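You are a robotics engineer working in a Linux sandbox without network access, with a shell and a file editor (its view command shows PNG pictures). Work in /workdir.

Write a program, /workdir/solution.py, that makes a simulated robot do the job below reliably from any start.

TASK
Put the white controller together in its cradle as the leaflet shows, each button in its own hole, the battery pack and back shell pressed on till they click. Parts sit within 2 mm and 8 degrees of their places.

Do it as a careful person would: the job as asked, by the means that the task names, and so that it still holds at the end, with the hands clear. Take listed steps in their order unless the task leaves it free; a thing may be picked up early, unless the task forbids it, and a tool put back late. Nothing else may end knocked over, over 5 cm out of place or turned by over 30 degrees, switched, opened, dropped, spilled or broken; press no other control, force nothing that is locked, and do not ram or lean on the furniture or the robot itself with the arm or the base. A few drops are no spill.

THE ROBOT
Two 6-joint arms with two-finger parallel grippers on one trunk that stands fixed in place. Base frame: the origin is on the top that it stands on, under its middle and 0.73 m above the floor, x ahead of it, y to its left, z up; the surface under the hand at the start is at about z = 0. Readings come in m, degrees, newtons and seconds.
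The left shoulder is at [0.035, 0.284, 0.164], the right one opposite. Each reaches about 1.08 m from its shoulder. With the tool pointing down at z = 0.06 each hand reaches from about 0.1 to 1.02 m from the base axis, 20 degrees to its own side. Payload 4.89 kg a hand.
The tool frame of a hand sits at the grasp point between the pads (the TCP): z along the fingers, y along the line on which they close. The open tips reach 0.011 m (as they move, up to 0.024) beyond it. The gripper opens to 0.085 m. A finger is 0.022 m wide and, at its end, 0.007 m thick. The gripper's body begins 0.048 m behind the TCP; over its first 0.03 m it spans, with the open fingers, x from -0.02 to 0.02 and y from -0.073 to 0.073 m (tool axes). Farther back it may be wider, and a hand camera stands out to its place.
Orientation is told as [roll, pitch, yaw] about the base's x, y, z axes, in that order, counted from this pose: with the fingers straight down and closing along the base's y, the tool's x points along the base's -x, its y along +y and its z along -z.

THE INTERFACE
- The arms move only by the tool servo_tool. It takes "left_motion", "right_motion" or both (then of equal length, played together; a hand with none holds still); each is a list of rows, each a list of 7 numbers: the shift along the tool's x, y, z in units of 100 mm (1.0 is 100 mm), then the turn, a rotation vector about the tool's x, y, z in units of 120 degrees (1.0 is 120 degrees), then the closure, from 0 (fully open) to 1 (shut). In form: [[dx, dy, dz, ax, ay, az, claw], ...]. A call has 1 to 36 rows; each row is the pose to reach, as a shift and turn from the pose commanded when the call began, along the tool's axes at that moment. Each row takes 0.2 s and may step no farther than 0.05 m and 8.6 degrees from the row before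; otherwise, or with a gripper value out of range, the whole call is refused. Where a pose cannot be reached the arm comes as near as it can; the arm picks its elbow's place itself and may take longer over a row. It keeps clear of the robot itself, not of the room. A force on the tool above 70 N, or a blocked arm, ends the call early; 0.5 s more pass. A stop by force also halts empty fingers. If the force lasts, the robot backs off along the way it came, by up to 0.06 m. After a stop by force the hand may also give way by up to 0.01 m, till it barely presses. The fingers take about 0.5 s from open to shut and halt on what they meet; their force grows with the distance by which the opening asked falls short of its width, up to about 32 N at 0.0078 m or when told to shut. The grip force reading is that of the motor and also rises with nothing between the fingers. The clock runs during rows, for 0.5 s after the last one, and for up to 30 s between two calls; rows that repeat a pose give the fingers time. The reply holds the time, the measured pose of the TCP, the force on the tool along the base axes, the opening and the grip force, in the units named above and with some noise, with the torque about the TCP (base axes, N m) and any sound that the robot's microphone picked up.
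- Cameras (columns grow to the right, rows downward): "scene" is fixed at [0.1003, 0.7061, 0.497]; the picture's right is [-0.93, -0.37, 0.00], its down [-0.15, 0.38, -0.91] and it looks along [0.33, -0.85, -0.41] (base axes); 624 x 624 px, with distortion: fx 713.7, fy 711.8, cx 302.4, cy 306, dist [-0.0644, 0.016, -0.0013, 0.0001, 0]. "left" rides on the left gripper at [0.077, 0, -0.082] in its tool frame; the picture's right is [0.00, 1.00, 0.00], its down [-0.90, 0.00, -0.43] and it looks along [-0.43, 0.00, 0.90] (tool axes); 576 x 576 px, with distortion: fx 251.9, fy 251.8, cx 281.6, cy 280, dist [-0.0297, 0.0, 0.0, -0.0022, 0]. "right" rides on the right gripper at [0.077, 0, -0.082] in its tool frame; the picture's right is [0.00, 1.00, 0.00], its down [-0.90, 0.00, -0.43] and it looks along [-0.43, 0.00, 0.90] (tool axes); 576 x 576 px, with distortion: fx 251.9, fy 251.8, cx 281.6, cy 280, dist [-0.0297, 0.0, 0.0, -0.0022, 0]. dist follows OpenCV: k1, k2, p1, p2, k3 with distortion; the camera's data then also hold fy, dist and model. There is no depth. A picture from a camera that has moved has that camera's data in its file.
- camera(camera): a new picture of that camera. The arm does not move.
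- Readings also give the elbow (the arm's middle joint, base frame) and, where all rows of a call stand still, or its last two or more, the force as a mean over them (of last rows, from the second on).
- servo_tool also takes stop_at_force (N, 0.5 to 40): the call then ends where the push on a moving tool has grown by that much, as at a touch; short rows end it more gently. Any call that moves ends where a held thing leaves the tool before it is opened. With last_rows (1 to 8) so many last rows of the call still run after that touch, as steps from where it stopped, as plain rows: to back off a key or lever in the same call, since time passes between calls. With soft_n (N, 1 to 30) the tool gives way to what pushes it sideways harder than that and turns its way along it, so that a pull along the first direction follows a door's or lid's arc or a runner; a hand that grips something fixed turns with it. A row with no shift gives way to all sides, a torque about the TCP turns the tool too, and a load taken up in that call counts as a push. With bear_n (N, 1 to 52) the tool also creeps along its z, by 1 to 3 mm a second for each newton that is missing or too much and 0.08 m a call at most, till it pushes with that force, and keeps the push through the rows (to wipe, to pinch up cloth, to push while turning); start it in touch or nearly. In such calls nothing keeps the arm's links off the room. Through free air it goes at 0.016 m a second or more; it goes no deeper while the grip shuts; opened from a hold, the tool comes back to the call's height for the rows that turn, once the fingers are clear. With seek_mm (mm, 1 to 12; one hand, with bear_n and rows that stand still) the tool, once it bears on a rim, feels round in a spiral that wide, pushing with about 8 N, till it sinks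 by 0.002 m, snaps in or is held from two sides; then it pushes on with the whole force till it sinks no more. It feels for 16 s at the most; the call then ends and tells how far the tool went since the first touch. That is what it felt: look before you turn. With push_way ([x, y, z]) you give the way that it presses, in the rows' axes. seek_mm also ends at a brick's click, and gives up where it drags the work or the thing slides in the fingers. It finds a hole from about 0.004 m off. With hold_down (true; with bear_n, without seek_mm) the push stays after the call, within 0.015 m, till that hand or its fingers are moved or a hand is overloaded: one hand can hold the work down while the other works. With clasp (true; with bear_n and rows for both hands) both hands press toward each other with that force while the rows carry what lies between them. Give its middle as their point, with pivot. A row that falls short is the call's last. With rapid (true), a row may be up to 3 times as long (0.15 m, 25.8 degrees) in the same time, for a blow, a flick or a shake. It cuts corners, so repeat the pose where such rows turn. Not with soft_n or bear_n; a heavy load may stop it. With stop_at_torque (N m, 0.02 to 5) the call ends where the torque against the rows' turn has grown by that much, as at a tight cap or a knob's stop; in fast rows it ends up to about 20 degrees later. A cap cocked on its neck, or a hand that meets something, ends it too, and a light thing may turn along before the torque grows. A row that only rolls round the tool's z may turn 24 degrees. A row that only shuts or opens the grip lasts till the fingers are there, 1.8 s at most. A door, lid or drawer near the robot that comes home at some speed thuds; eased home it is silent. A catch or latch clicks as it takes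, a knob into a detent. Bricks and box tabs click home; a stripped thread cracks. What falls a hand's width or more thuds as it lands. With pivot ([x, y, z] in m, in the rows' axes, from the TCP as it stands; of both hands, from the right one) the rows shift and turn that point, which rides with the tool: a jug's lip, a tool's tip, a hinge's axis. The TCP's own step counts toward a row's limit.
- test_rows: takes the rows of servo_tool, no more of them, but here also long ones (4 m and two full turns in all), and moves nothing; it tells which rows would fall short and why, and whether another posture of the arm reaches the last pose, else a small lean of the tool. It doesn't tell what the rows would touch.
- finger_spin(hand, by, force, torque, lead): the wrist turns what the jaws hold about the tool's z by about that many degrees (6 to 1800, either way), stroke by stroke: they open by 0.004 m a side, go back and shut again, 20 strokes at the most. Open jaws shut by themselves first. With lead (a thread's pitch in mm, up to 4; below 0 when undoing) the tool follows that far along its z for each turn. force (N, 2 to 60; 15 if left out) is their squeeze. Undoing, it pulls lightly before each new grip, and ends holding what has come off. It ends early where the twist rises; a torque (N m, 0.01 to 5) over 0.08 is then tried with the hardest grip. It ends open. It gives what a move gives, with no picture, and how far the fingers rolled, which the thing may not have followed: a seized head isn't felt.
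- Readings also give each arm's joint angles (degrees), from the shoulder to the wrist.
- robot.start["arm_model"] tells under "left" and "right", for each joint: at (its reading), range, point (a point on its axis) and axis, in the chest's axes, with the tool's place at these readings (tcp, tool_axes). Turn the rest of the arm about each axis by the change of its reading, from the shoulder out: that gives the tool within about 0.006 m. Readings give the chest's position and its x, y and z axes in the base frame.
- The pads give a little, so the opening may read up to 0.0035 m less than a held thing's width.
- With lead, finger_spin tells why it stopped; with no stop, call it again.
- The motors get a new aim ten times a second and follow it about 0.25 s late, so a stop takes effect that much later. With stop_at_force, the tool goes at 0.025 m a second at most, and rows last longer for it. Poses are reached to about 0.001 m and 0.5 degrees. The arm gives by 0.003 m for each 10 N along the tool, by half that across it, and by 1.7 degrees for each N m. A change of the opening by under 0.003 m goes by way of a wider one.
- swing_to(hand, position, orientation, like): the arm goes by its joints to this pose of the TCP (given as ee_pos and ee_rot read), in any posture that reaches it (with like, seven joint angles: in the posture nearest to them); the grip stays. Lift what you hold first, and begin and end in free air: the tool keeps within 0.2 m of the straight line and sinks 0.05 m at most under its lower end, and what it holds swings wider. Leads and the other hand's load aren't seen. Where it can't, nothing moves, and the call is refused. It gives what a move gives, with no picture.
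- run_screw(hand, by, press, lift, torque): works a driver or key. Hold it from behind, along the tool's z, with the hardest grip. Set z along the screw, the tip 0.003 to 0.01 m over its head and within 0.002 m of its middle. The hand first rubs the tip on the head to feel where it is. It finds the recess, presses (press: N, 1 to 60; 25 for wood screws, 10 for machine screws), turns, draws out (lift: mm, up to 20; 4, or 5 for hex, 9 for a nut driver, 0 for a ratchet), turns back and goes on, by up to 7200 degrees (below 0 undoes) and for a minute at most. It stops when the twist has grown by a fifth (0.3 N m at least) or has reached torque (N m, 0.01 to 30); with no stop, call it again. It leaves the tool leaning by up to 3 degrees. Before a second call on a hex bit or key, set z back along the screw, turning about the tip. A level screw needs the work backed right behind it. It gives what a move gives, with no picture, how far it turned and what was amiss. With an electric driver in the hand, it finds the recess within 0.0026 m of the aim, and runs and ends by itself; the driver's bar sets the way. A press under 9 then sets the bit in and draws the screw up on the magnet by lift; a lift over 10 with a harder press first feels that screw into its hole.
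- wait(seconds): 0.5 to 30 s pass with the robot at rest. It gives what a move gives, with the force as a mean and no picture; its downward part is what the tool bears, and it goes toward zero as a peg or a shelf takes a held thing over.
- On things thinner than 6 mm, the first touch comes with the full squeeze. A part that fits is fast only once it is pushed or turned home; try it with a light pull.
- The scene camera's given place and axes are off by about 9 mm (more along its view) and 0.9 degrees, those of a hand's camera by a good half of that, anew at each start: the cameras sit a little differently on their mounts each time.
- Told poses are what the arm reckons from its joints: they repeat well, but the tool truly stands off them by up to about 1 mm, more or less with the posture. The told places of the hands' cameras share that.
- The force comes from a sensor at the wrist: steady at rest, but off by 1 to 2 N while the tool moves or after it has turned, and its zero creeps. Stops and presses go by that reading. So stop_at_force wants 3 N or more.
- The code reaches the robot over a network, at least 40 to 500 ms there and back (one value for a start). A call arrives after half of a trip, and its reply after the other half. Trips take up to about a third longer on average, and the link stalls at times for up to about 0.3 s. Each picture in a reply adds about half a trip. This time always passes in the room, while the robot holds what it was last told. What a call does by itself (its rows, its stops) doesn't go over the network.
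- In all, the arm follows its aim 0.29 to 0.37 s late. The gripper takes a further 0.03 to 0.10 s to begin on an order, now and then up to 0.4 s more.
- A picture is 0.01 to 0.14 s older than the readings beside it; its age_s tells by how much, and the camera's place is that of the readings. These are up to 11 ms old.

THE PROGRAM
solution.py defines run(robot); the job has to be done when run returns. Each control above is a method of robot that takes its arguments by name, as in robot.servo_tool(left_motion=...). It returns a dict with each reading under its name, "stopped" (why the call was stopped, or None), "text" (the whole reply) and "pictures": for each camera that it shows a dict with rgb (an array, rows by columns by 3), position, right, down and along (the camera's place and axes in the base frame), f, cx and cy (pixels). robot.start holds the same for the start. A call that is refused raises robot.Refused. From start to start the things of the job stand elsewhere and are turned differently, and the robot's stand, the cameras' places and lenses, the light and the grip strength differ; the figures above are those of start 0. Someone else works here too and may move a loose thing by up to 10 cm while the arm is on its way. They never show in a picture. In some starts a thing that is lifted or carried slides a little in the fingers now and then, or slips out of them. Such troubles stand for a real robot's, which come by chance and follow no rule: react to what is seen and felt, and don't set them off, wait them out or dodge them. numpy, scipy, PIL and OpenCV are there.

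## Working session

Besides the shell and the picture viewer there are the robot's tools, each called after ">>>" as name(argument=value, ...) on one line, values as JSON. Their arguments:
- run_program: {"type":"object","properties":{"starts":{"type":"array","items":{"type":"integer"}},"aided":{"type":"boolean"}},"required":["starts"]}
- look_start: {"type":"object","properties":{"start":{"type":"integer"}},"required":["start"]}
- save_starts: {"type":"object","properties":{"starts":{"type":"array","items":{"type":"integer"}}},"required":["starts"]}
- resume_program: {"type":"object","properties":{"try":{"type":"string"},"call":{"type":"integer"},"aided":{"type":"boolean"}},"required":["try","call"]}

Start 0 reads:
time_s: 0.0
left_ee_pos: [0.5254, 0.1969, 0.3645]
left_ee_rot: [0.0, 0.0, 0.1]
left_contact_force: [0.0, 0.0, 0.0]
left_wrist_torque: [0.0, 0.0, 0.0]
left_finger_gap: 0.0851
left_gripper_force: 0.0
left_joint angles: [10.6, 1.0, 0.0, 86.5, 87.5, 90.0, 10.6]
left_elbow: [0.0661, 0.412, 0.5889]
right_ee_pos: [0.5649, -0.3831, 0.3622]
right_ee_rot: [-0.1, 0.0, -0.1]
right_contact_force: [0.0, 0.0, 0.0]
right_wrist_torque: [0.0, 0.0, 0.0]
right_finger_gap: 0.0851
right_gripper_force: 0.1
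right_joint angles: [-11.1, -0.5, 0.0, 88.3, 87.8, 90.1, -11.0]
right_elbow: [0.0582, -0.4121, 0.5888]
chest position: [0.0002, 0.0, 0.1642]
chest axes: [[1.0, 0.0004, 0.0], [-0.0004, 1.0, 0.0], [0.0, 0.0, 1.0]]
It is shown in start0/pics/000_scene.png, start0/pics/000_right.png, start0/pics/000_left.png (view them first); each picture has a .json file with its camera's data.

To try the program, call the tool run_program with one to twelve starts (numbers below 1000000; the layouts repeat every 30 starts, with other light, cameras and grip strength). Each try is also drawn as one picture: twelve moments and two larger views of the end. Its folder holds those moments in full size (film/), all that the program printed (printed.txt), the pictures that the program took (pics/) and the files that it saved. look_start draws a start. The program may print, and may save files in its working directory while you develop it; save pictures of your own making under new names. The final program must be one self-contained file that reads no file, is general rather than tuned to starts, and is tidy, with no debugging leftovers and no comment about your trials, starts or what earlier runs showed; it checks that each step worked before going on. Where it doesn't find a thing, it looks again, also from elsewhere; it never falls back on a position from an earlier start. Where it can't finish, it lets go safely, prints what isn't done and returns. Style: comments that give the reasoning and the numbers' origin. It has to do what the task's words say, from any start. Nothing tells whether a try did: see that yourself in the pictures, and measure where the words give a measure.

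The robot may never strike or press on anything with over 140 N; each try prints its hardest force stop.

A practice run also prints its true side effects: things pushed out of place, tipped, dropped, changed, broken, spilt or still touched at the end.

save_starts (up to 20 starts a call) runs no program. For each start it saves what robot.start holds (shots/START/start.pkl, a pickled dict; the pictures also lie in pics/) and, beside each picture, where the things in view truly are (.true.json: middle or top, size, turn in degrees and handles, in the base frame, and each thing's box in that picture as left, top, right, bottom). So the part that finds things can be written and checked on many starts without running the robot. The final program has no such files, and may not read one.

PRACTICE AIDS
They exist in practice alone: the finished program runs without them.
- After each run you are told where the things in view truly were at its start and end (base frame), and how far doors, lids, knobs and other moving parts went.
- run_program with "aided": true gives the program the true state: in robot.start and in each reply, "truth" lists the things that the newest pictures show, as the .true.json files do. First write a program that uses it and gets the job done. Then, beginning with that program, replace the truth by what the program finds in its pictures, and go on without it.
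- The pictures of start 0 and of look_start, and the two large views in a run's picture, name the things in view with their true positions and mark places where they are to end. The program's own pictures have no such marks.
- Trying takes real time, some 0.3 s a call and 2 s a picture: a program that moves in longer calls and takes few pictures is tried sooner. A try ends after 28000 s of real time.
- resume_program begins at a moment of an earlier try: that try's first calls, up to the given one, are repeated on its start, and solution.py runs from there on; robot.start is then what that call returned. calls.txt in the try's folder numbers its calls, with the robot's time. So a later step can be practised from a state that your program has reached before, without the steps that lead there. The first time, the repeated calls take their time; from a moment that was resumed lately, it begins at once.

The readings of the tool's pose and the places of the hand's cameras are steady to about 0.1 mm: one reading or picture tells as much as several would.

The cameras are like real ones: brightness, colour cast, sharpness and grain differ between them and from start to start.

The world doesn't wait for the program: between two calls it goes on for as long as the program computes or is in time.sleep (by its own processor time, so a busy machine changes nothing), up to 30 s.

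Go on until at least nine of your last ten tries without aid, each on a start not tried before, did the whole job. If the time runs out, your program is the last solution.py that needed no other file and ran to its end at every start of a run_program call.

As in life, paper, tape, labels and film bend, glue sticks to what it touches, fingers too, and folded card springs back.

```bash
cd /workdir && ls -laR . | head -50 && cat start0/pics/*.json && nproc && free -g && python3 -c "import cv2, scipy, numpy; print(cv2.__version__, scipy.__version__, numpy.__version__)"; pip list 2>/dev/null
```

```text
.:
total 16
drwxr-xr-x  4 agent agent 4096 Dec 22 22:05 .
drwxr-xr-x 22 root  root  4096 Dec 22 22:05 ..
drwxr-xr-x  2 agent agent 4096 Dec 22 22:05 pics
drwxr-xr-x  3 agent agent 4096 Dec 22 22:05 start0

./pics:
total 8
drwxr-xr-x 2 agent agent 4096 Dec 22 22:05 .
drwxr-xr-x 4 agent agent 4096 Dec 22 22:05 ..

./start0:
total 12
drwxr-xr-x 3 agent agent 4096 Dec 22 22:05 .
drwxr-xr-x 4 agent agent 4096 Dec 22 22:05 ..
drwxr-xr-x 2 agent agent 4096 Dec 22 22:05 pics

./start0/pics:
total 1348
drwxr-xr-x 2 agent agent   4096 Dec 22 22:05 .
drwxr-xr-x 3 agent agent   4096 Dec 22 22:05 ..
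-rw-r--r-- 1 agent agent    266 Jan  1  1970 000_left.json
-rw-r--r-- 1 agent agent 474370 Jan  1  1970 000_left.png
-rw-r--r-- 1 agent agent    269 Jan  1  1970 000_right.json
-rw-r--r-- 1 agent agent 386301 Jan  1  1970 000_right.png
-rw-r--r-- 1 agent agent    276 Jan  1  1970 000_scene.json
-rw-r--r-- 1 agent agent 494903 Jan  1  1970 000_scene.png
{"position": [0.4485, 0.198, 0.4461], "right": [-0.0009, 1.0, -0.0001], "down": [0.903, 0.0009, 0.4295], "along": [0.4295, 0.0003, -0.903], "f": 251.9, "cx": 281.6, "cy": 280.0, "fy": 251.8, "dist": [-0.0297, 0.0, 0.0, -0.0022, 0], "model": "radial", "age_s": 0.044}{"position": [0.4872, -0.3827, 0.4429], "right": [0.0019, 1.0, -0.0027], "down": [0.9033, -0.0005, 0.429], "along": [0.429, -0.0032, -0.9033], "f": 251.9, "cx": 281.6, "cy": 280.0, "fy": 251.8, "dist": [-0.0297, 0.0, 0.0, -0.0022, 0], "model": "radial", "age_s": 0.021}{"position": [0.1003, 0.7061, 0.497], "right": [-0.9304, -0.3667, 0.0], "down": [-0.1515, 0.3843, -0.9107], "along": [0.3339, -0.8473, -0.4131], "f": 713.7, "cx": 302.4, "cy": 306.0, "fy": 711.8, "dist": [-0.0644, 0.016, -0.0013, 0.0001, 0], "model": "radial", "age_s": 0.016}2
               total        used        free      shared  buff/cache   available
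Mem:               3           0           3           0           0           3
Swap:              0           0           0
4.12.0 1.16.1 2.3.5
```

View /workdir/start0/pics/000_scene.png

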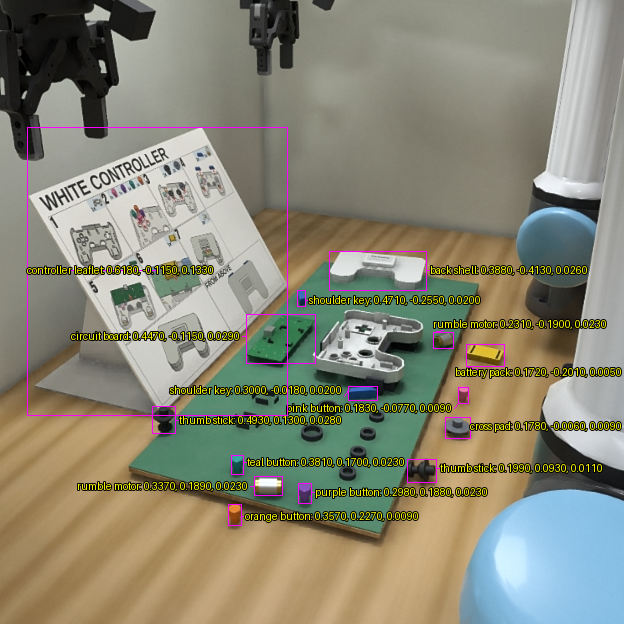

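View /workdir/start0/pics/000_right.png

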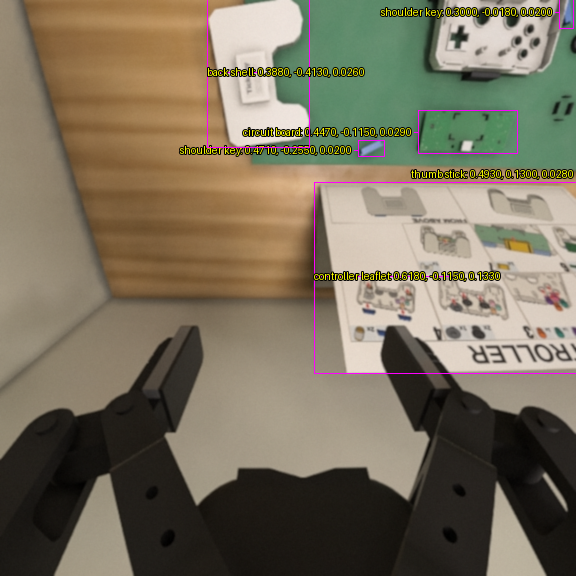

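View /workdir/start0/pics/000_left.png

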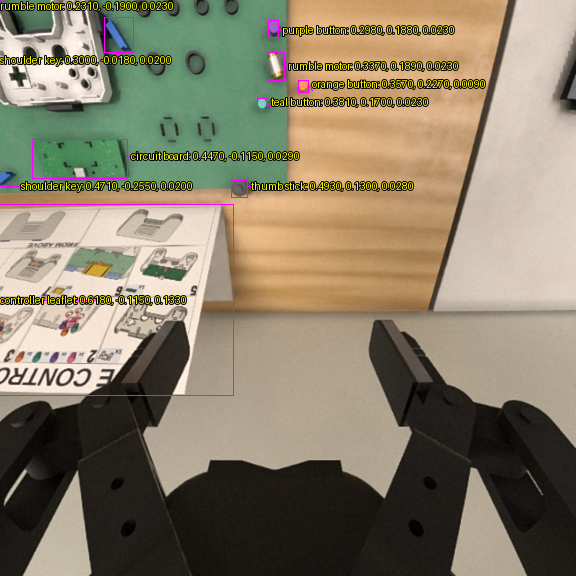

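>>> save_starts(starts=[0,1,2,3,4,5,6,7,8,9,10,11,12,13,14,15,16,17,18,19])

```text
shots/0: start.pkl, pics/000_scene.true.json, pics/000_right.true.json, pics/000_left.true.json
shots/1: start.pkl, pics/000_scene.true.json, pics/000_right.true.json, pics/000_left.true.json
shots/2: start.pkl, pics/000_scene.true.json, pics/000_right.true.json, pics/000_left.true.json
shots/3: start.pkl, pics/000_scene.true.json, pics/000_right.true.json, pics/000_left.true.json
shots/4: start.pkl, pics/000_scene.true.json, pics/000_right.true.json, pics/000_left.true.json
shots/5: start.pkl, pics/000_scene.true.json, pics/000_right.true.json, pics/000_left.true.json
shots/6: start.pkl, pics/000_scene.true.json, pics/000_right.true.json, pics/000_left.true.json
shots/7: start.pkl, pics/000_scene.true.json, pics/000_right.true.json, pics/000_left.true.json
shots/8: start.pkl, pics/000_scene.true.json, pics/000_right.true.json, pics/000_left.true.json
shots/9: start.pkl, pics/000_scene.true.json, pics/000_right.true.json, pics/000_left.true.json
shots/10: start.pkl, pics/000_scene.true.json, pics/000_right.true.json, pics/000_left.true.json
shots/11: start.pkl, pics/000_scene.true.json, pics/000_right.true.json, pics/000_left.true.json
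shots/12: start.pkl, pics/000_scene.true.json, pics/000_right.true.json, pics/000_left.true.json
shots/13: start.pkl, pics/000_scene.true.json, pics/000_right.true.json, pics/000_left.true.json
shots/14: start.pkl, pics/000_scene.true.json, pics/000_right.true.json, pics/000_left.true.json
shots/15: start.pkl, pics/000_scene.true.json, pics/000_right.true.json, pics/000_left.true.json
shots/16: start.pkl, pics/000_scene.true.json, pics/000_right.true.json, pics/000_left.true.json
shots/17: start.pkl, pics/000_scene.true.json, pics/000_right.true.json, pics/000_left.true.json
shots/18: start.pkl, pics/000_scene.true.json, pics/000_right.true.json, pics/000_left.true.json
shots/19: start.pkl, pics/000_scene.true.json, pics/000_right.true.json, pics/000_left.true.json
```

```bash
cd /workdir && ls -R shots/0 && for f in shots/0/pics/*.true.json; do echo $f; cat $f; echo; done; python3 -c "
import pickle
d=pickle.load(open('shots/0/start.pkl','rb'))
for k,v in d.items():
    if k=='pictures':
        for c,p in v.items():
            print(c,{a:(b if a!='rgb' else b.shape) for a,b in p.items()})
    else: print(repr(k),':',v)
"; python3 --version
```

```text
shots/0:
pics
start.pkl

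shots/0/pics:
000_left.json
000_left.png
000_left.true.json
000_right.json
000_right.png
000_right.true.json
000_scene.json
000_scene.png
000_scene.true.json
shots/0/pics/000_left.true.json
{"time_s": 0.0, "things": [{"name": "orange button", "centre": [0.357, 0.227, 0.009], "size": [0.012, 0.012, 0.018], "yaw": 145.0, "tilt": 0, "foot_top_z": [0.0, 0.018], "box": [298, 80, 308, 92]}, {"name": "teal button", "centre": [0.381, 0.17, 0.023], "size": [0.012, 0.012, 0.018], "yaw": -12.0, "tilt": 0, "foot_top_z": [0.014, 0.032], "box": [257, 98, 267, 109]}, {"name": "purple button", "centre": [0.298, 0.188, 0.023], "size": [0.012, 0.012, 0.018], "yaw": 73.0, "tilt": 0, "foot_top_z": [0.014, 0.032], "box": [268, 20, 278, 37]}, {"name": "pink button", "centre": [0.183, -0.077, 0.009], "size": [0.012, 0.012, 0.018], "yaw": 27.0, "tilt": 0, "foot_top_z": [0.0, 0.018]}, {"name": "thumb stick", "centre": [0.199, 0.093, 0.011], "size": [0.025, 0.025, 0.028], "yaw": -103.0, "tilt": 77, "foot_top_z": [-0.009, 0.031]}, {"name": "thumb stick", "centre": [0.493, 0.13, 0.028], "size": [0.025, 0.025, 0.028], "yaw": -138.0, "tilt": 0, "foot_top_z": [0.014, 0.042], "box": [231, 180, 247, 197]}, {"name": "cross pad", "centre": [0.178, -0.006, 0.009], "size": [0.029, 0.029, 0.018], "yaw": 103.0, "tilt": 0, "foot_top_z": [0.0, 0.018]}, {"name": "rumble motor", "centre": [0.337, 0.189, 0.023], "size": [0.018, 0.027, 0.018], "yaw": 109.0, "tilt": 0, "foot_top_z": [0.014, 0.032], "box": [267, 52, 284, 80]}, {"name": "rumble motor", "centre": [0.231, -0.19, 0.023], "size": [0.018, 0.027, 0.018], "yaw": -35.0, "tilt": 0, "foot_top_z": [0.014, 0.032], "box": [-24, -23, -8, -6]}, {"name": "shoulder key", "centre": [0.3, -0.018, 0.02], "size": [0.035, 0.009, 0.013], "yaw": -152.0, "tilt": 0, "foot_top_z":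 [0.014, 0.027], "box": [104, 17, 133, 52]}, {"name": "shoulder key", "centre": [0.471, -0.255, 0.02], "size": [0.035, 0.009, 0.013], "yaw": 116.0, "tilt": 0, "foot_top_z": [0.014, 0.027], "box": [-6, 171, 17, 186]}, {"name": "circuit board", "centre": [0.447, -0.115, 0.029], "size": [0.132, 0.052, 0.011], "yaw": -90.0, "tilt": 0, "foot_top_z": [0.023, 0.034], "box": [32, 139, 127, 178]}, {"name": "battery pack", "centre": [0.172, -0.201, 0.005], "size": [0.046, 0.03, 0.01], "yaw": -5.0, "tilt": 0, "foot_top_z": [0.0, 0.01]}, {"name": "back shell", "centre": [0.388, -0.413, 0.026], "size": [0.156, 0.117, 0.024], "yaw": -173.0, "tilt": 0, "foot_top_z": [0.014, 0.038]}, {"name": "controller leaflet", "centre": [0.618, -0.115, 0.133], "size": [0.42, 0.193, 0.265], "yaw": -90.0, "tilt": 0, "foot_top_z": [0.0, 0.265], "box": [-38, 204, 233, 395]}]}
shots/0/pics/000_right.true.json
{"time_s": 0.0, "things": [{"name": "orange button", "centre": [0.357, 0.227, 0.009], "size": [0.012, 0.012, 0.018], "yaw": 145.0, "tilt": 0, "foot_top_z": [0.0, 0.018]}, {"name": "teal button", "centre": [0.381, 0.17, 0.023], "size": [0.012, 0.012, 0.018], "yaw": -12.0, "tilt": 0, "foot_top_z": [0.014, 0.032]}, {"name": "purple button", "centre": [0.298, 0.188, 0.023], "size": [0.012, 0.012, 0.018], "yaw": 73.0, "tilt": 0, "foot_top_z": [0.014, 0.032]}, {"name": "pink button", "centre": [0.183, -0.077, 0.009], "size": [0.012, 0.012, 0.018], "yaw": 27.0, "tilt": 0, "foot_top_z": [0.0, 0.018]}, {"name": "thumb stick", "centre": [0.199, 0.093, 0.011], "size": [0.025, 0.025, 0.028], "yaw": -103.0, "tilt": 77, "foot_top_z": [-0.009, 0.031]}, {"name": "thumb stick", "centre": [0.493, 0.13, 0.028], "size": [0.025, 0.025, 0.028], "yaw": -138.0, "tilt": 0, "foot_top_z": [0.014, 0.042], "box": [590, 167, 594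, 176]}, {"name": "cross pad", "centre": [0.178, -0.006, 0.009], "size": [0.029, 0.029, 0.018], "yaw": 103.0, "tilt": 0, "foot_top_z": [0.0, 0.018]}, {"name": "rumble motor", "centre": [0.337, 0.189, 0.023], "size": [0.018, 0.027, 0.018], "yaw": 109.0, "tilt": 0, "foot_top_z": [0.014, 0.032]}, {"name": "rumble motor", "centre": [0.231, -0.19, 0.023], "size": [0.018, 0.027, 0.018], "yaw": -35.0, "tilt": 0, "foot_top_z": [0.014, 0.032]}, {"name": "shoulder key", "centre": [0.3, -0.018, 0.02], "size": [0.035, 0.009, 0.013], "yaw": -152.0, "tilt": 0, "foot_top_z": [0.014, 0.027], "box": [559, -4, 573, 28]}, {"name": "shoulder key", "centre": [0.471, -0.255, 0.02], "size": [0.035, 0.009, 0.013], "yaw": 116.0, "tilt": 0, "foot_top_z": [0.014, 0.027], "box": [358, 140, 384, 156]}, {"name": "circuit board", "centre": [0.447, -0.115, 0.029], "size": [0.132, 0.052, 0.011], "yaw": -90.0, "tilt": 0, "foot_top_z": [0.023, 0.034], "box": [418, 110, 517, 153]}, {"name": "battery pack", "centre": [0.172, -0.201, 0.005], "size": [0.046, 0.03, 0.01], "yaw": -5.0, "tilt": 0, "foot_top_z": [0.0, 0.01]}, {"name": "back shell", "centre": [0.388, -0.413, 0.026], "size": [0.156, 0.117, 0.024], "yaw": -173.0, "tilt": 0, "foot_top_z": [0.014, 0.038], "box": [207, -2, 309, 147]}, {"name": "controller leaflet", "centre": [0.618, -0.115, 0.133], "size": [0.42, 0.193, 0.265], "yaw": -90.0, "tilt": 0, "foot_top_z": [0.0, 0.265], "box": [314, 182, 594, 373]}]}
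shots/0/pics/000_scene.true.json
{"time_s": 0.0, "things": [{"name": "orange button", "centre": [0.357, 0.227, 0.009], "size": [0.012, 0.012, 0.018], "yaw": 145.0, "tilt": 0, "foot_top_z": [0.0, 0.018], "box": [228, 504, 241, 525]}, {"name": "teal button", "centre": [0.381, 0.17, 0.023], "size": [0.012, 0.012, 0.018], "yaw": -12.0, "tilt": 0, "foot_top_z": [0.014, 0.032], "box": [231, 455, 243, 474]}, {"name": "purple button", "centre": [0.298, 0.188, 0.023], "size": [0.012, 0.012, 0.018], "yaw": 73.0, "tilt": 0, "foot_top_z": [0.014, 0.032], "box": [298, 483, 311, 503]}, {"name": "pink button", "centre": [0.183, -0.077, 0.009], "size": [0.012, 0.012, 0.018], "yaw": 27.0, "tilt": 0, "foot_top_z": [0.0, 0.018], "box": [458, 387, 468, 403]}, {"name": "thumb stick", "centre": [0.199, 0.093, 0.011], "size": [0.025, 0.025, 0.028], "yaw": -103.0, "tilt": 77, "foot_top_z": [-0.009, 0.031], "box": [407, 459, 436, 482]}, {"name": "thumb stick", "centre": [0.493, 0.13, 0.028], "size": [0.025, 0.025, 0.028], "yaw": -138.0, "tilt": 0, "foot_top_z": [0.014, 0.042], "box": [152, 406, 175, 433]}, {"name": "cross pad", "centre": [0.178, -0.006, 0.009], "size": [0.029, 0.029, 0.018], "yaw": 103.0, "tilt": 0, "foot_top_z": [0.0, 0.018], "box": [445, 417, 470, 438]}, {"name": "rumble motor", "centre": [0.337, 0.189, 0.023], "size": [0.018, 0.027, 0.018], "yaw": 109.0, "tilt": 0, "foot_top_z": [0.014, 0.032], "box": [254, 476, 282, 495]}, {"name": "rumble motor", "centre": [0.231, -0.19, 0.023], "size": [0.018, 0.027, 0.018], "yaw": -35.0, "tilt": 0, "foot_top_z": [0.014, 0.032], "box": [433, 332, 453, 348]}, {"name": "shoulder key", "centre": [0.3, -0.018, 0.02], "size": [0.035, 0.009, 0.013], "yaw": -152.0, "tilt": 0, "foot_top_z": [0.014, 0.027], "box": [348, 386, 377, 400]}, {"name": "shoulder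 key", "centre": [0.471, -0.255, 0.02], "size": [0.035, 0.009, 0.013], "yaw": 116.0, "tilt": 0, "foot_top_z": [0.014, 0.027], "box": [297, 290, 305, 306]}, {"name": "circuit board", "centre": [0.447, -0.115, 0.029], "size": [0.132, 0.052, 0.011], "yaw": -90.0, "tilt": 0, "foot_top_z": [0.023, 0.034], "box": [246, 314, 315, 363]}, {"name": "battery pack", "centre": [0.172, -0.201, 0.005], "size": [0.046, 0.03, 0.01], "yaw": -5.0, "tilt": 0, "foot_top_z": [0.0, 0.01], "box": [466, 344, 504, 366]}, {"name": "back shell", "centre": [0.388, -0.413, 0.026], "size": [0.156, 0.117, 0.024], "yaw": -173.0, "tilt": 0, "foot_top_z": [0.014, 0.038], "box": [329, 251, 426, 290]}, {"name": "controller leaflet", "centre": [0.618, -0.115, 0.133], "size": [0.42, 0.193, 0.265], "yaw": -90.0, "tilt": 0, "foot_top_z": [0.0, 0.265], "box": [27, 127, 287, 415]}]}
'stopped' : None
'text' : time_s: 0.0
left_ee_pos: [0.5254, 0.1969, 0.3645]
left_ee_rot: [0.0, 0.0, 0.1]
left_contact_force: [0.0, 0.0, 0.0]
left_wrist_torque: [0.0, 0.0, 0.0]
left_finger_gap: 0.0851
left_gripper_force: 0.0
left_joint angles: [10.6, 1.0, 0.0, 86.5, 87.5, 90.0, 10.6]
left_elbow: [0.0661, 0.412, 0.5889]
right_ee_pos: [0.5649, -0.3831, 0.3622]
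right_ee_rot: [-0.1, 0.0, -0.1]
right_contact_force: [0.0, 0.0, 0.0]
right_wrist_torque: [0.0, 0.0, 0.0]
right_finger_gap: 0.0851
right_gripper_force: 0.1
right_joint angles: [-11.1, -0.5, 0.0, 88.3, 87.8, 90.1, -11.0]
right_elbow: [0.0582, -0.4121, 0.5888]
chest position: [0.0002, 0.0, 0.1642]
chest axes: [[1.0, 0.0004, 0.0], [-0.0004, 1.0, 0.0], [0.0, 0.0, 1.0]]
'time_s' : 0.0
'left_ee_pos' : [0.5254, 0.1969, 0.3645]
'left_ee_rot' : [0.0, 0.0, 0.1]
'left_contact_force' : [0.0, 0.0, 0.0]
'left_wrist_torque' : [0.0, 0.0, 0.0]
'left_finger_gap' : 0.0851
'left_gripper_force' : 0.0
'left_joint angles' : [10.6, 1.0, 0.0, 86.5, 87.5, 90.0, 10.6]
'left_elbow' : [0.0661, 0.412, 0.5889]
'right_ee_pos' : [0.5649, -0.3831, 0.3622]
'right_ee_rot' : [-0.1, 0.0, -0.1]
'right_contact_force' : [0.0, 0.0, 0.0]
'right_wrist_torque' : [0.0, 0.0, 0.0]
'right_finger_gap' : 0.0851
'right_gripper_force' : 0.1
'right_joint angles' : [-11.1, -0.5, 0.0, 88.3, 87.8, 90.1, -11.0]
'right_elbow' : [0.0582, -0.4121, 0.5888]
'chest position' : [0.0002, 0.0, 0.1642]
'chest axes' : [[1.0, 0.0004, 0.0], [-0.0004, 1.0, 0.0], [0.0, 0.0, 1.0]]
scene {'position': array([0.1003, 0.7061, 0.497 ]), 'right': array([-0.9304, -0.3667,  0.    ]), 'down': array([-0.1515,  0.3843, -0.9107]), 'along': array([ 0.3339, -0.8473, -0.4131]), 'f': 713.7, 'cx': 302.4, 'cy': 306.0, 'fy': 711.8, 'dist': array([-0.0644,  0.016 , -0.0013,  0.0001,  0.    ]), 'model': 'radial', 'age_s': 0.016, 'rgb': (624, 624, 3)}
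right {'position': array([ 0.4872, -0.3827,  0.4429]), 'right': array([ 0.0019,  1.    , -0.0027]), 'down': array([ 9.033e-01, -5.000e-04,  4.290e-01]), 'along': array([ 0.429 , -0.0032, -0.9033]), 'f': 251.9, 'cx': 281.6, 'cy': 280.0, 'fy': 251.8, 'dist': array([-0.0297,  0.    ,  0.    , -0.0022,  0.    ]), 'model': 'radial', 'age_s': 0.021, 'rgb': (576, 576, 3)}
left {'position': array([0.4485, 0.198 , 0.4461]), 'right': array([-9.e-04,  1.e+00, -1.e-04]), 'down': array([9.030e-01, 9.000e-04, 4.295e-01]), 'along': array([ 4.295e-01,  3.000e-04, -9.030e-01]), 'f': 251.9, 'cx': 281.6, 'cy': 280.0, 'fy': 251.8, 'dist': array([-0.0297,  0.    ,  0.    , -0.0022,  0.    ]), 'model': 'radial', 'age_s': 0.044, 'rgb': (576, 576, 3)}
'arm_model' : {'left': {'at': [10.61, 0.97, 0.0, 86.48, 87.45, 90.02, 10.64], 'range': [[-170.0, 170.0], [-95.0, 112.0], [0.0, 0.0], [2.0, 164.0], [-66.0, 273.0], [-170.0, 170.0], [-175.0, 175.0]], 'point': [[0.06, 0.42, 0.0], [0.0346, 0.2844, 0.0], [0.0346, 0.2844, 0.0], [0.0657, 0.4118, 0.425], [0.4507, 0.3397, 0.4425], [0.4273, 0.2149, 0.4425], [0.5256, 0.1965, 0.3425]], 'axis': [[0.0, 0.0, -1.0], [0.1841, 0.9829, 0.0], [0.0, 0.0, 0.0], [0.1841, 0.9829, 0.0], [-0.1841, -0.9829, 0.0], [0.9829, -0.1841, 0.0001], [-0.0002, -0.0003, 1.0]], 'slides': [False, False, False, False, False, False, False], 'tcp': [0.5256, 0.1965, 0.2004], 'tool_axes': [[-1.0, -0.0006, -0.0002], [-0.0006, 1.0, 0.0003], [0.0002, 0.0003, -1.0]]}, 'right': {'at': [-11.14, -0.47, 0.0, 88.26, 87.79, 90.12, -11.03], 'range': [[-170.0, 170.0], [-95.0, 112.0], [0.0, 0.0], [2.0, 164.0], [-66.0, 273.0], [-170.0, 170.0], [-175.0, 175.0]], 'point': [[0.06, -0.42, 0.0], [0.0867, -0.2846, 0.0], [0.0867, -0.2846, 0.0], [0.0579, -0.4125, 0.425], [0.4422, -0.4882, 0.4402], [0.4668, -0.3636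, 0.4402], [0.5648, -0.3831, 0.3402]], 'axis': [[0.0, 0.0, 1.0], [0.1933, 0.9811, 0.0], [0.0, 0.0, 0.0], [0.1933, 0.9811, 0.0], [-0.1933, -0.9811, 0.0], [-0.9811, 0.1933, -0.0001], [-0.0003, -0.0021, -1.0]], 'slides': [False, False, False, False, False, False, False], 'tcp': [0.5648, -0.3834, 0.1982], 'tool_axes': [[-1.0, 0.002, 0.0003], [0.002, 1.0, -0.0021], [-0.0003, -0.0021, -1.0]]}}
Python 3.13.15
```

```bash
cd /workdir && mkdir -p dev v && python3 -c "
import pickle, numpy as np
from PIL import Image
for g in range(0,20,6):
    ims=[pickle.load(open(f'shots/{i%20}/start.pkl','rb'))['pictures']['scene']['rgb'] for i in range(g,g+6)]
    Image.fromarray(np.vstack([np.hstack(ims[:3]),np.hstack(ims[3:])])).save(f'v/scenes{g}.png')
"
```

```text
(no output)
```

View /workdir/v/scenes0.png

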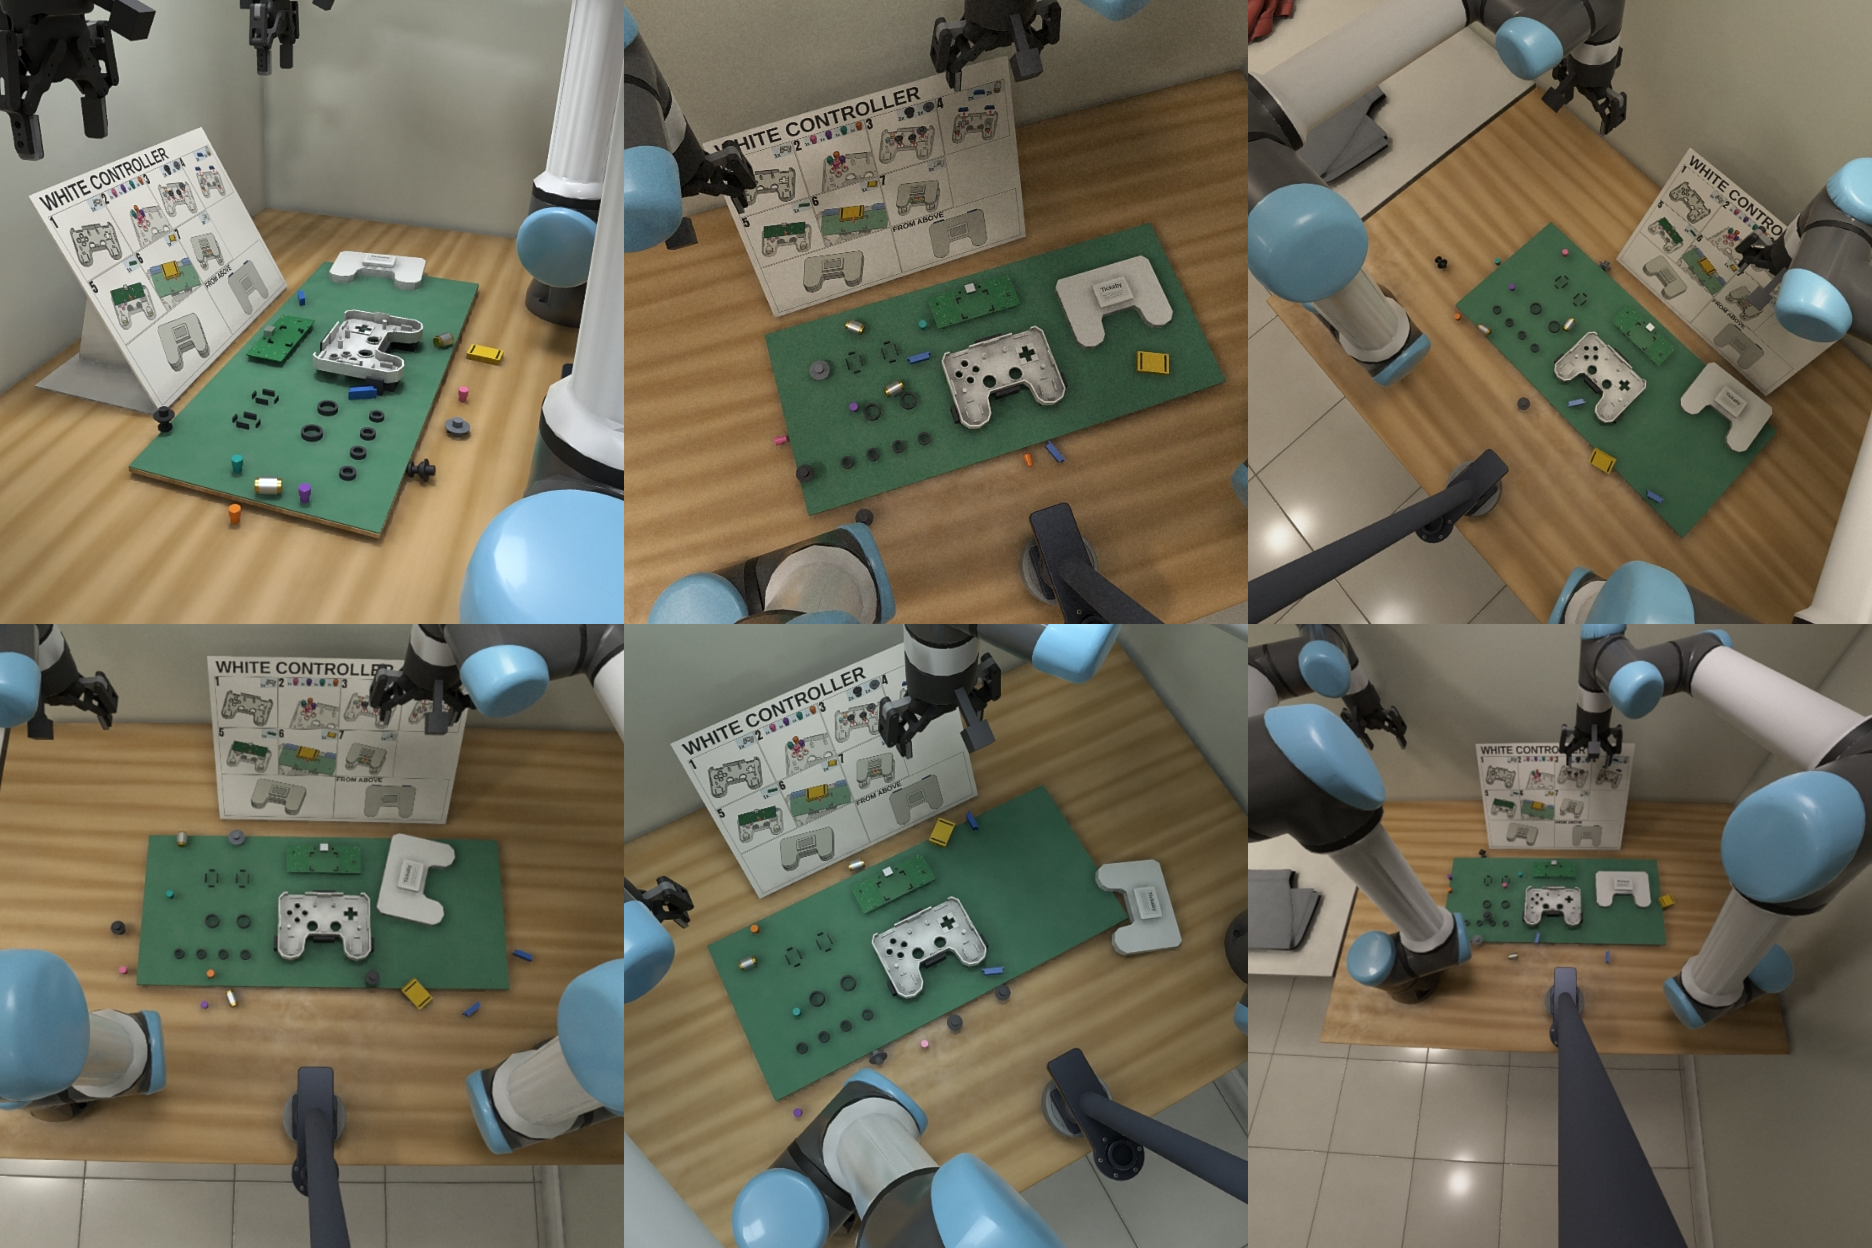

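```bash
cd /workdir && python3 -c "
import json,collections
rows=collections.defaultdict(list)
for i in range(20):
    seen={}
    for c in ['scene','left','right']:
        for t in json.load(open(f'shots/{i}/pics/000_{c}.true.json'))['things']:
            seen[(t['name'],tuple(t['centre']))]=t
    for t in seen.values():
        rows[t['name']].append((i,t))
for n,l in rows.items():
    print(n, len(l), set(tuple(t['size']) for _,t in l), set(k for _,t in l for k in t))
    print('  ', '; '.join(f\"{i}:{int(t['centre'][0]*1000)},{int(t['centre'][1]*1000)},{int(t['centre'][2]*1000)} y{int(t['yaw'])}\"+(f\" T{t['tilt']}\" if t['tilt'] else '') for i,t in l))
"
```

```text
orange button 20 {(0.012, 0.012, 0.018)} {'yaw', 'size', 'box', 'name', 'tilt', 'centre', 'foot_top_z'}
   0:357,227,9 y145; 1:147,-15,6 y82 T81; 2:201,281,9 y91; 3:233,176,23 y-117; 4:479,321,23 y-150; 5:321,346,23 y5; 6:371,301,23 y-101; 7:177,166,9 y-175; 8:124,95,9 y175; 9:401,-19,23 y-103; 10:198,-116,6 y-82 T81; 11:201,304,9 y119; 12:221,230,23 y144; 13:474,170,23 y-159; 14:194,281,9 y-164; 15:399,91,23 y-117; 16:191,-88,9 y-30; 17:348,122,23 y80; 18:240,137,23 y66; 19:121,-95,9 y-118
teal button 19 {(0.012, 0.012, 0.018)} {'yaw', 'size', 'box', 'name', 'tilt', 'centre', 'foot_top_z'}
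   0:381,170,23 y-12; 1:383,71,23 y180; 2:346,316,9 y-41; 3:375,255,23 y97; 4:323,316,23 y132; 5:377,136,23 y-107; 6:337,286,23 y-18; 7:287,319,23 y-151; 8:119,-104,9 y151; 9:331,124,23 y77; 11:236,-17,23 y35; 12:103,185,9 y143; 13:322,323,9 y35; 14:259,273,23 y104; 15:397,241,23 y84; 16:288,272,23 y-153; 17:231,41,23 y28; 18:333,166,23 y128; 19:194,354,23 y-36
purple button 17 {(0.012, 0.012, 0.018)} {'yaw', 'size', 'box', 'name', 'tilt', 'centre', 'foot_top_z'}
   0:298,188,23 y73; 1:292,203,23 y41; 2:325,246,23 y-26; 3:182,186,9 y-28; 4:184,381,9 y-112; 5:366,352,23 y148; 7:204,160,9 y176; 8:185,44,23 y21; 11:363,186,23 y81; 12:413,-18,6 y-83 T81; 13:506,163,9 y-19; 14:418,183,23 y132; 15:220,319,9 y-52; 16:172,-183,9 y1; 17:438,118,23 y-36; 18:128,138,9 y-169; 19:312,-68,23 y-161
pink button 20 {(0.012, 0.012, 0.018)} {'yaw', 'size', 'box', 'name', 'tilt', 'centre', 'foot_top_z'}
   0:183,-77,9 y27; 1:282,318,6 y-88 T81; 2:460,225,23 y88; 3:240,329,9 y27; 4:188,161,9 y-63; 5:338,180,23 y30; 6:400,274,23 y-52; 7:304,244,23 y46; 8:146,-73,9 y-176; 9:243,202,23 y-179; 10:232,-59,23 y-111; 11:207,165,9 y138; 12:190,-133,23 y134; 13:196,237,9 y51; 14:472,254,23 y107; 15:360,133,23 y-179; 16:225,181,23 y25; 17:427,321,6 y-10 T90; 18:375,140,23 y26; 19:349,79,23 y63
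thumb stick 39 {(0.025, 0.025, 0.028)} {'yaw', 'size', 'box', 'name', 'tilt', 'centre', 'foot_top_z'}
   0:199,93,11 y-103 T77; 0:493,130,28 y-138; 1:220,293,28 y160; 1:139,231,14 y23; 2:176,53,14 y147; 2:257,400,11 y-170 T77; 3:229,-97,28 y21; 3:315,344,14 y-167; 4:202,14,14 y-10; 4:195,104,14 y115; 5:237,221,28 y88; 5:461,263,11 y102 T77; 6:462,180,28 y75; 7:451,266,28 y37; 7:293,354,28 y-90; 8:237,-173,28 y-6; 8:185,254,28 y-9; 9:226,144,28 y35; 9:505,-34,14 y-10; 10:363,117,28 y51; 10:390,271,14 y80; 11:492,132,28 y109; 11:328,333,14 y70; 12:266,294,28 y165; 12:330,90,28 y-23; 13:206,-71,14 y139; 13:193,147,14 y-53; 14:306,198,28 y-48; 14:197,207,14 y-21; 15:188,137,28 y165; 15:412,204,28 y81; 16:199,124,11 y-79 T77; 16:360,222,28 y94; 17:304,176,28 y109; 17:170,-25,14 y-52; 18:358,298,28 y-81; 18:148,123,11 y1 T77; 19:241,188,28 y47; 19:429,154,28 y-75
cross pad 20 {(0.029, 0.029, 0.018)} {'yaw', 'size', 'box', 'name', 'tilt', 'centre', 'foot_top_z'}
   0:178,-6,9 y103; 1:362,237,23 y124; 2:507,148,14 y79 T63; 3:488,143,23 y123; 4:202,235,14 y87 T66; 5:167,245,23 y-3; 6:417,91,23 y-96; 7:385,337,23 y-72; 8:455,169,14 y-93 T66; 9:461,76,23 y-32; 10:428,217,23 y-128; 11:245,114,23 y134; 12:165,257,23 y69; 13:377,325,9 y-154; 14:181,94,9 y162; 15:342,292,23 y64; 16:481,186,23 y121; 17:198,299,9 y99; 18:265,366,14 y143 T66; 19:443,231,23 y-99
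rumble motor 39 {(0.018, 0.027, 0.018)} {'yaw', 'size', 'box', 'name', 'tilt', 'centre', 'foot_top_z'}
   0:337,189,23 y109; 0:231,-190,23 y-35; 1:302,140,23 y12; 1:411,169,23 y141; 2:353,106,23 y99; 2:222,219,23 y-166; 3:194,140,9 y113 T125; 3:483,242,23 y90; 4:511,124,9 y-8; 4:433,354,23 y-3; 5:125,143,9 y-167; 6:457,230,23 y85; 6:481,-127,23 y131; 7:285,-75,23 y-75; 7:245,324,23 y19; 8:337,194,23 y68; 8:131,196,9 y-51; 9:384,140,23 y-94; 9:459,173,23 y-180; 10:523,154,9 y8 T152; 10:184,-56,9 y-4; 11:241,292,23 y-17; 11:191,-15,9 y167; 12:423,130,9 y-179 T179; 12:305,-130,23 y-45; 13:454,267,23 y133; 13:257,325,9 y143; 14:268,384,23 y-15; 14:384,257,23 y-22; 15:143,218,9 y101; 15:116,-44,9 y96; 16:470,235,23 y-96; 16:303,320,9 y-177; 17:454,230,23 y-30; 17:506,18,9 y-164; 18:442,-116,23 y-58; 18:183,-23,23 y6; 19:179,63,23 y-7; 19:135,-18,9 y-128
shoulder key 40 {(0.035, 0.009, 0.013)} {'yaw', 'size', 'box', 'name', 'tilt', 'centre', 'foot_top_z'}
   0:300,-18,20 y-152; 0:471,-255,20 y116; 1:336,91,20 y89; 1:146,-53,6 y21; 2:231,-246,20 y106; 2:251,-18,20 y-32; 3:180,-270,6 y127; 3:277,-366,6 y-113; 4:487,-86,20 y-2; 4:239,11,20 y68; 5:175,76,20 y169; 5:128,-119,6 y-4; 6:223,-142,20 y111; 6:274,-187,20 y-109; 7:230,97,20 y-81; 7:261,-320,6 y-164; 8:424,-176,20 y-158; 8:186,-248,20 y-179; 9:307,42,20 y-72; 9:304,-412,20 y77; 10:193,17,6 y119; 10:291,-407,6 y-163; 11:223,-281,20 y106; 11:205,-103,4 y-77 T90; 12:393,-204,20 y143; 12:132,20,20 y-13; 13:266,-28,20 y75; 13:174,26,4 y-116 T90; 14:477,-88,20 y-90; 14:221,-259,6 y50; 15:116,19,6 y-92; 15:138,-235,6 y-18; 16:282,-106,20 y-177; 16:200,-278,14 y-19 T28; 17:246,-283,20 y-30; 17:197,-224,6 y-120; 18:155,-102,4 y90 T90; 18:421,-226,20 y-148; 19:247,-117,20 y-54; 19:457,-39,6 y117
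circuit board 20 {(0.132, 0.052, 0.011)} {'yaw', 'size', 'box', 'name', 'tilt', 'centre', 'foot_top_z'}
   0:447,-115,29 y-90; 1:397,-15,29 y-90; 2:447,-15,29 y-90; 3:447,-15,29 y-90; 4:447,85,29 y-90; 5:397,35,29 y-90; 6:447,-15,29 y-90; 7:447,35,29 y-90; 8:397,-65,29 y-90; 9:447,-115,29 y-90; 10:447,-65,29 y-90; 11:447,-15,29 y-90; 12:347,-15,29 y-90; 13:447,-15,29 y-90; 14:447,85,29 y-90; 15:397,-15,29 y-90; 16:447,-15,29 y-90; 17:447,-15,29 y-90; 18:397,35,29 y-90; 19:397,35,29 y-90
battery pack 20 {(0.046, 0.03, 0.01)} {'yaw', 'size', 'box', 'name', 'tilt', 'centre', 'foot_top_z'}
   0:172,-201,5 y-5; 1:224,-238,19 y66; 2:209,-132,16 y105 T36; 3:206,-174,15 y46 T24; 4:492,-31,19 y130; 5:301,-300,14 y118 T20; 6:208,-249,16 y179 T30; 7:501,-78,16 y-81 T40; 8:320,-179,19 y-166; 9:219,-211,19 y0; 10:218,-274,19 y-34; 11:412,-139,19 y-52; 12:199,-312,19 y-95; 13:231,-168,19 y-93; 14:224,-5,19 y118; 15:134,-145,5 y-134; 16:281,-161,19 y-158; 17:489,-175,19 y-108; 18:169,-166,19 y-17; 19:193,-117,19 y92
back shell 20 {(0.156, 0.117, 0.024)} {'yaw', 'size', 'box', 'name', 'tilt', 'centre', 'foot_top_z'}
   0:388,-413,26 y-173; 1:332,-220,26 y-90; 2:455,-230,26 y-85; 3:411,-180,26 y-13; 4:225,-258,21 y162 T9; 5:332,-170,26 y-90; 6:442,-256,26 y100; 7:400,-239,26 y-112; 8:347,-313,26 y30; 9:421,-340,26 y-47; 10:415,-294,26 y-70; 11:402,-274,26 y-110; 12:316,-309,26 y-7; 13:375,-200,26 y89; 14:382,-120,26 y-90; 15:344,-304,26 y-34; 16:433,-224,26 y4; 17:382,-220,26 y-90; 18:319,-129,26 y-7; 19:356,-262,26 y31
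controller leaflet 19 {(0.42, 0.193, 0.265)} {'yaw', 'size', 'box', 'name', 'tilt', 'centre', 'foot_top_z'}
   0:618,-115,133 y-90; 1:574,78,133 y-88; 2:633,-66,133 y-90; 3:628,-33,133 y-90; 4:630,85,133 y-90; 5:580,35,133 y-90; 6:630,-15,133 y-90; 8:582,-65,133 y-90; 9:630,-115,133 y-90; 10:625,-67,133 y-90; 11:630,-15,133 y-90; 12:530,-15,133 y-90; 13:630,-15,133 y-90; 14:616,105,133 y-90; 15:581,-66,133 y-90; 16:630,-15,133 y-90; 17:629,9,133 y-91; 18:564,138,133 y-91; 19:580,35,133 y-90
green work board 11 {(0.64, 0.28, 0.037)} {'yaw', 'size', 'box', 'name', 'tilt', 'centre', 'foot_top_z'}
   1:305,-15,19 y-90; 5:305,35,19 y-90; 6:355,-15,19 y-90; 7:355,35,19 y-90; 8:305,-65,19 y-90; 9:355,-115,19 y-90; 10:355,-65,19 y-90; 12:255,-15,19 y-90; 15:305,-15,19 y-90; 18:305,35,19 y-90; 19:305,35,19 y-90
front shell 13 {(0.156, 0.117, 0.022)} {'yaw', 'size', 'box', 'name', 'tilt', 'centre', 'foot_top_z'}
   2:316,-15,41 y-90; 3:316,-15,41 y-90; 4:316,85,41 y-90; 5:267,35,41 y-90; 6:316,-15,41 y-90; 7:316,35,41 y-90; 9:316,-115,41 y-90; 10:317,-65,41 y-90; 11:316,-15,41 y-90; 13:316,-15,41 y-90; 14:316,85,41 y-90; 16:316,-15,41 y-90; 17:316,-15,41 y-90
```

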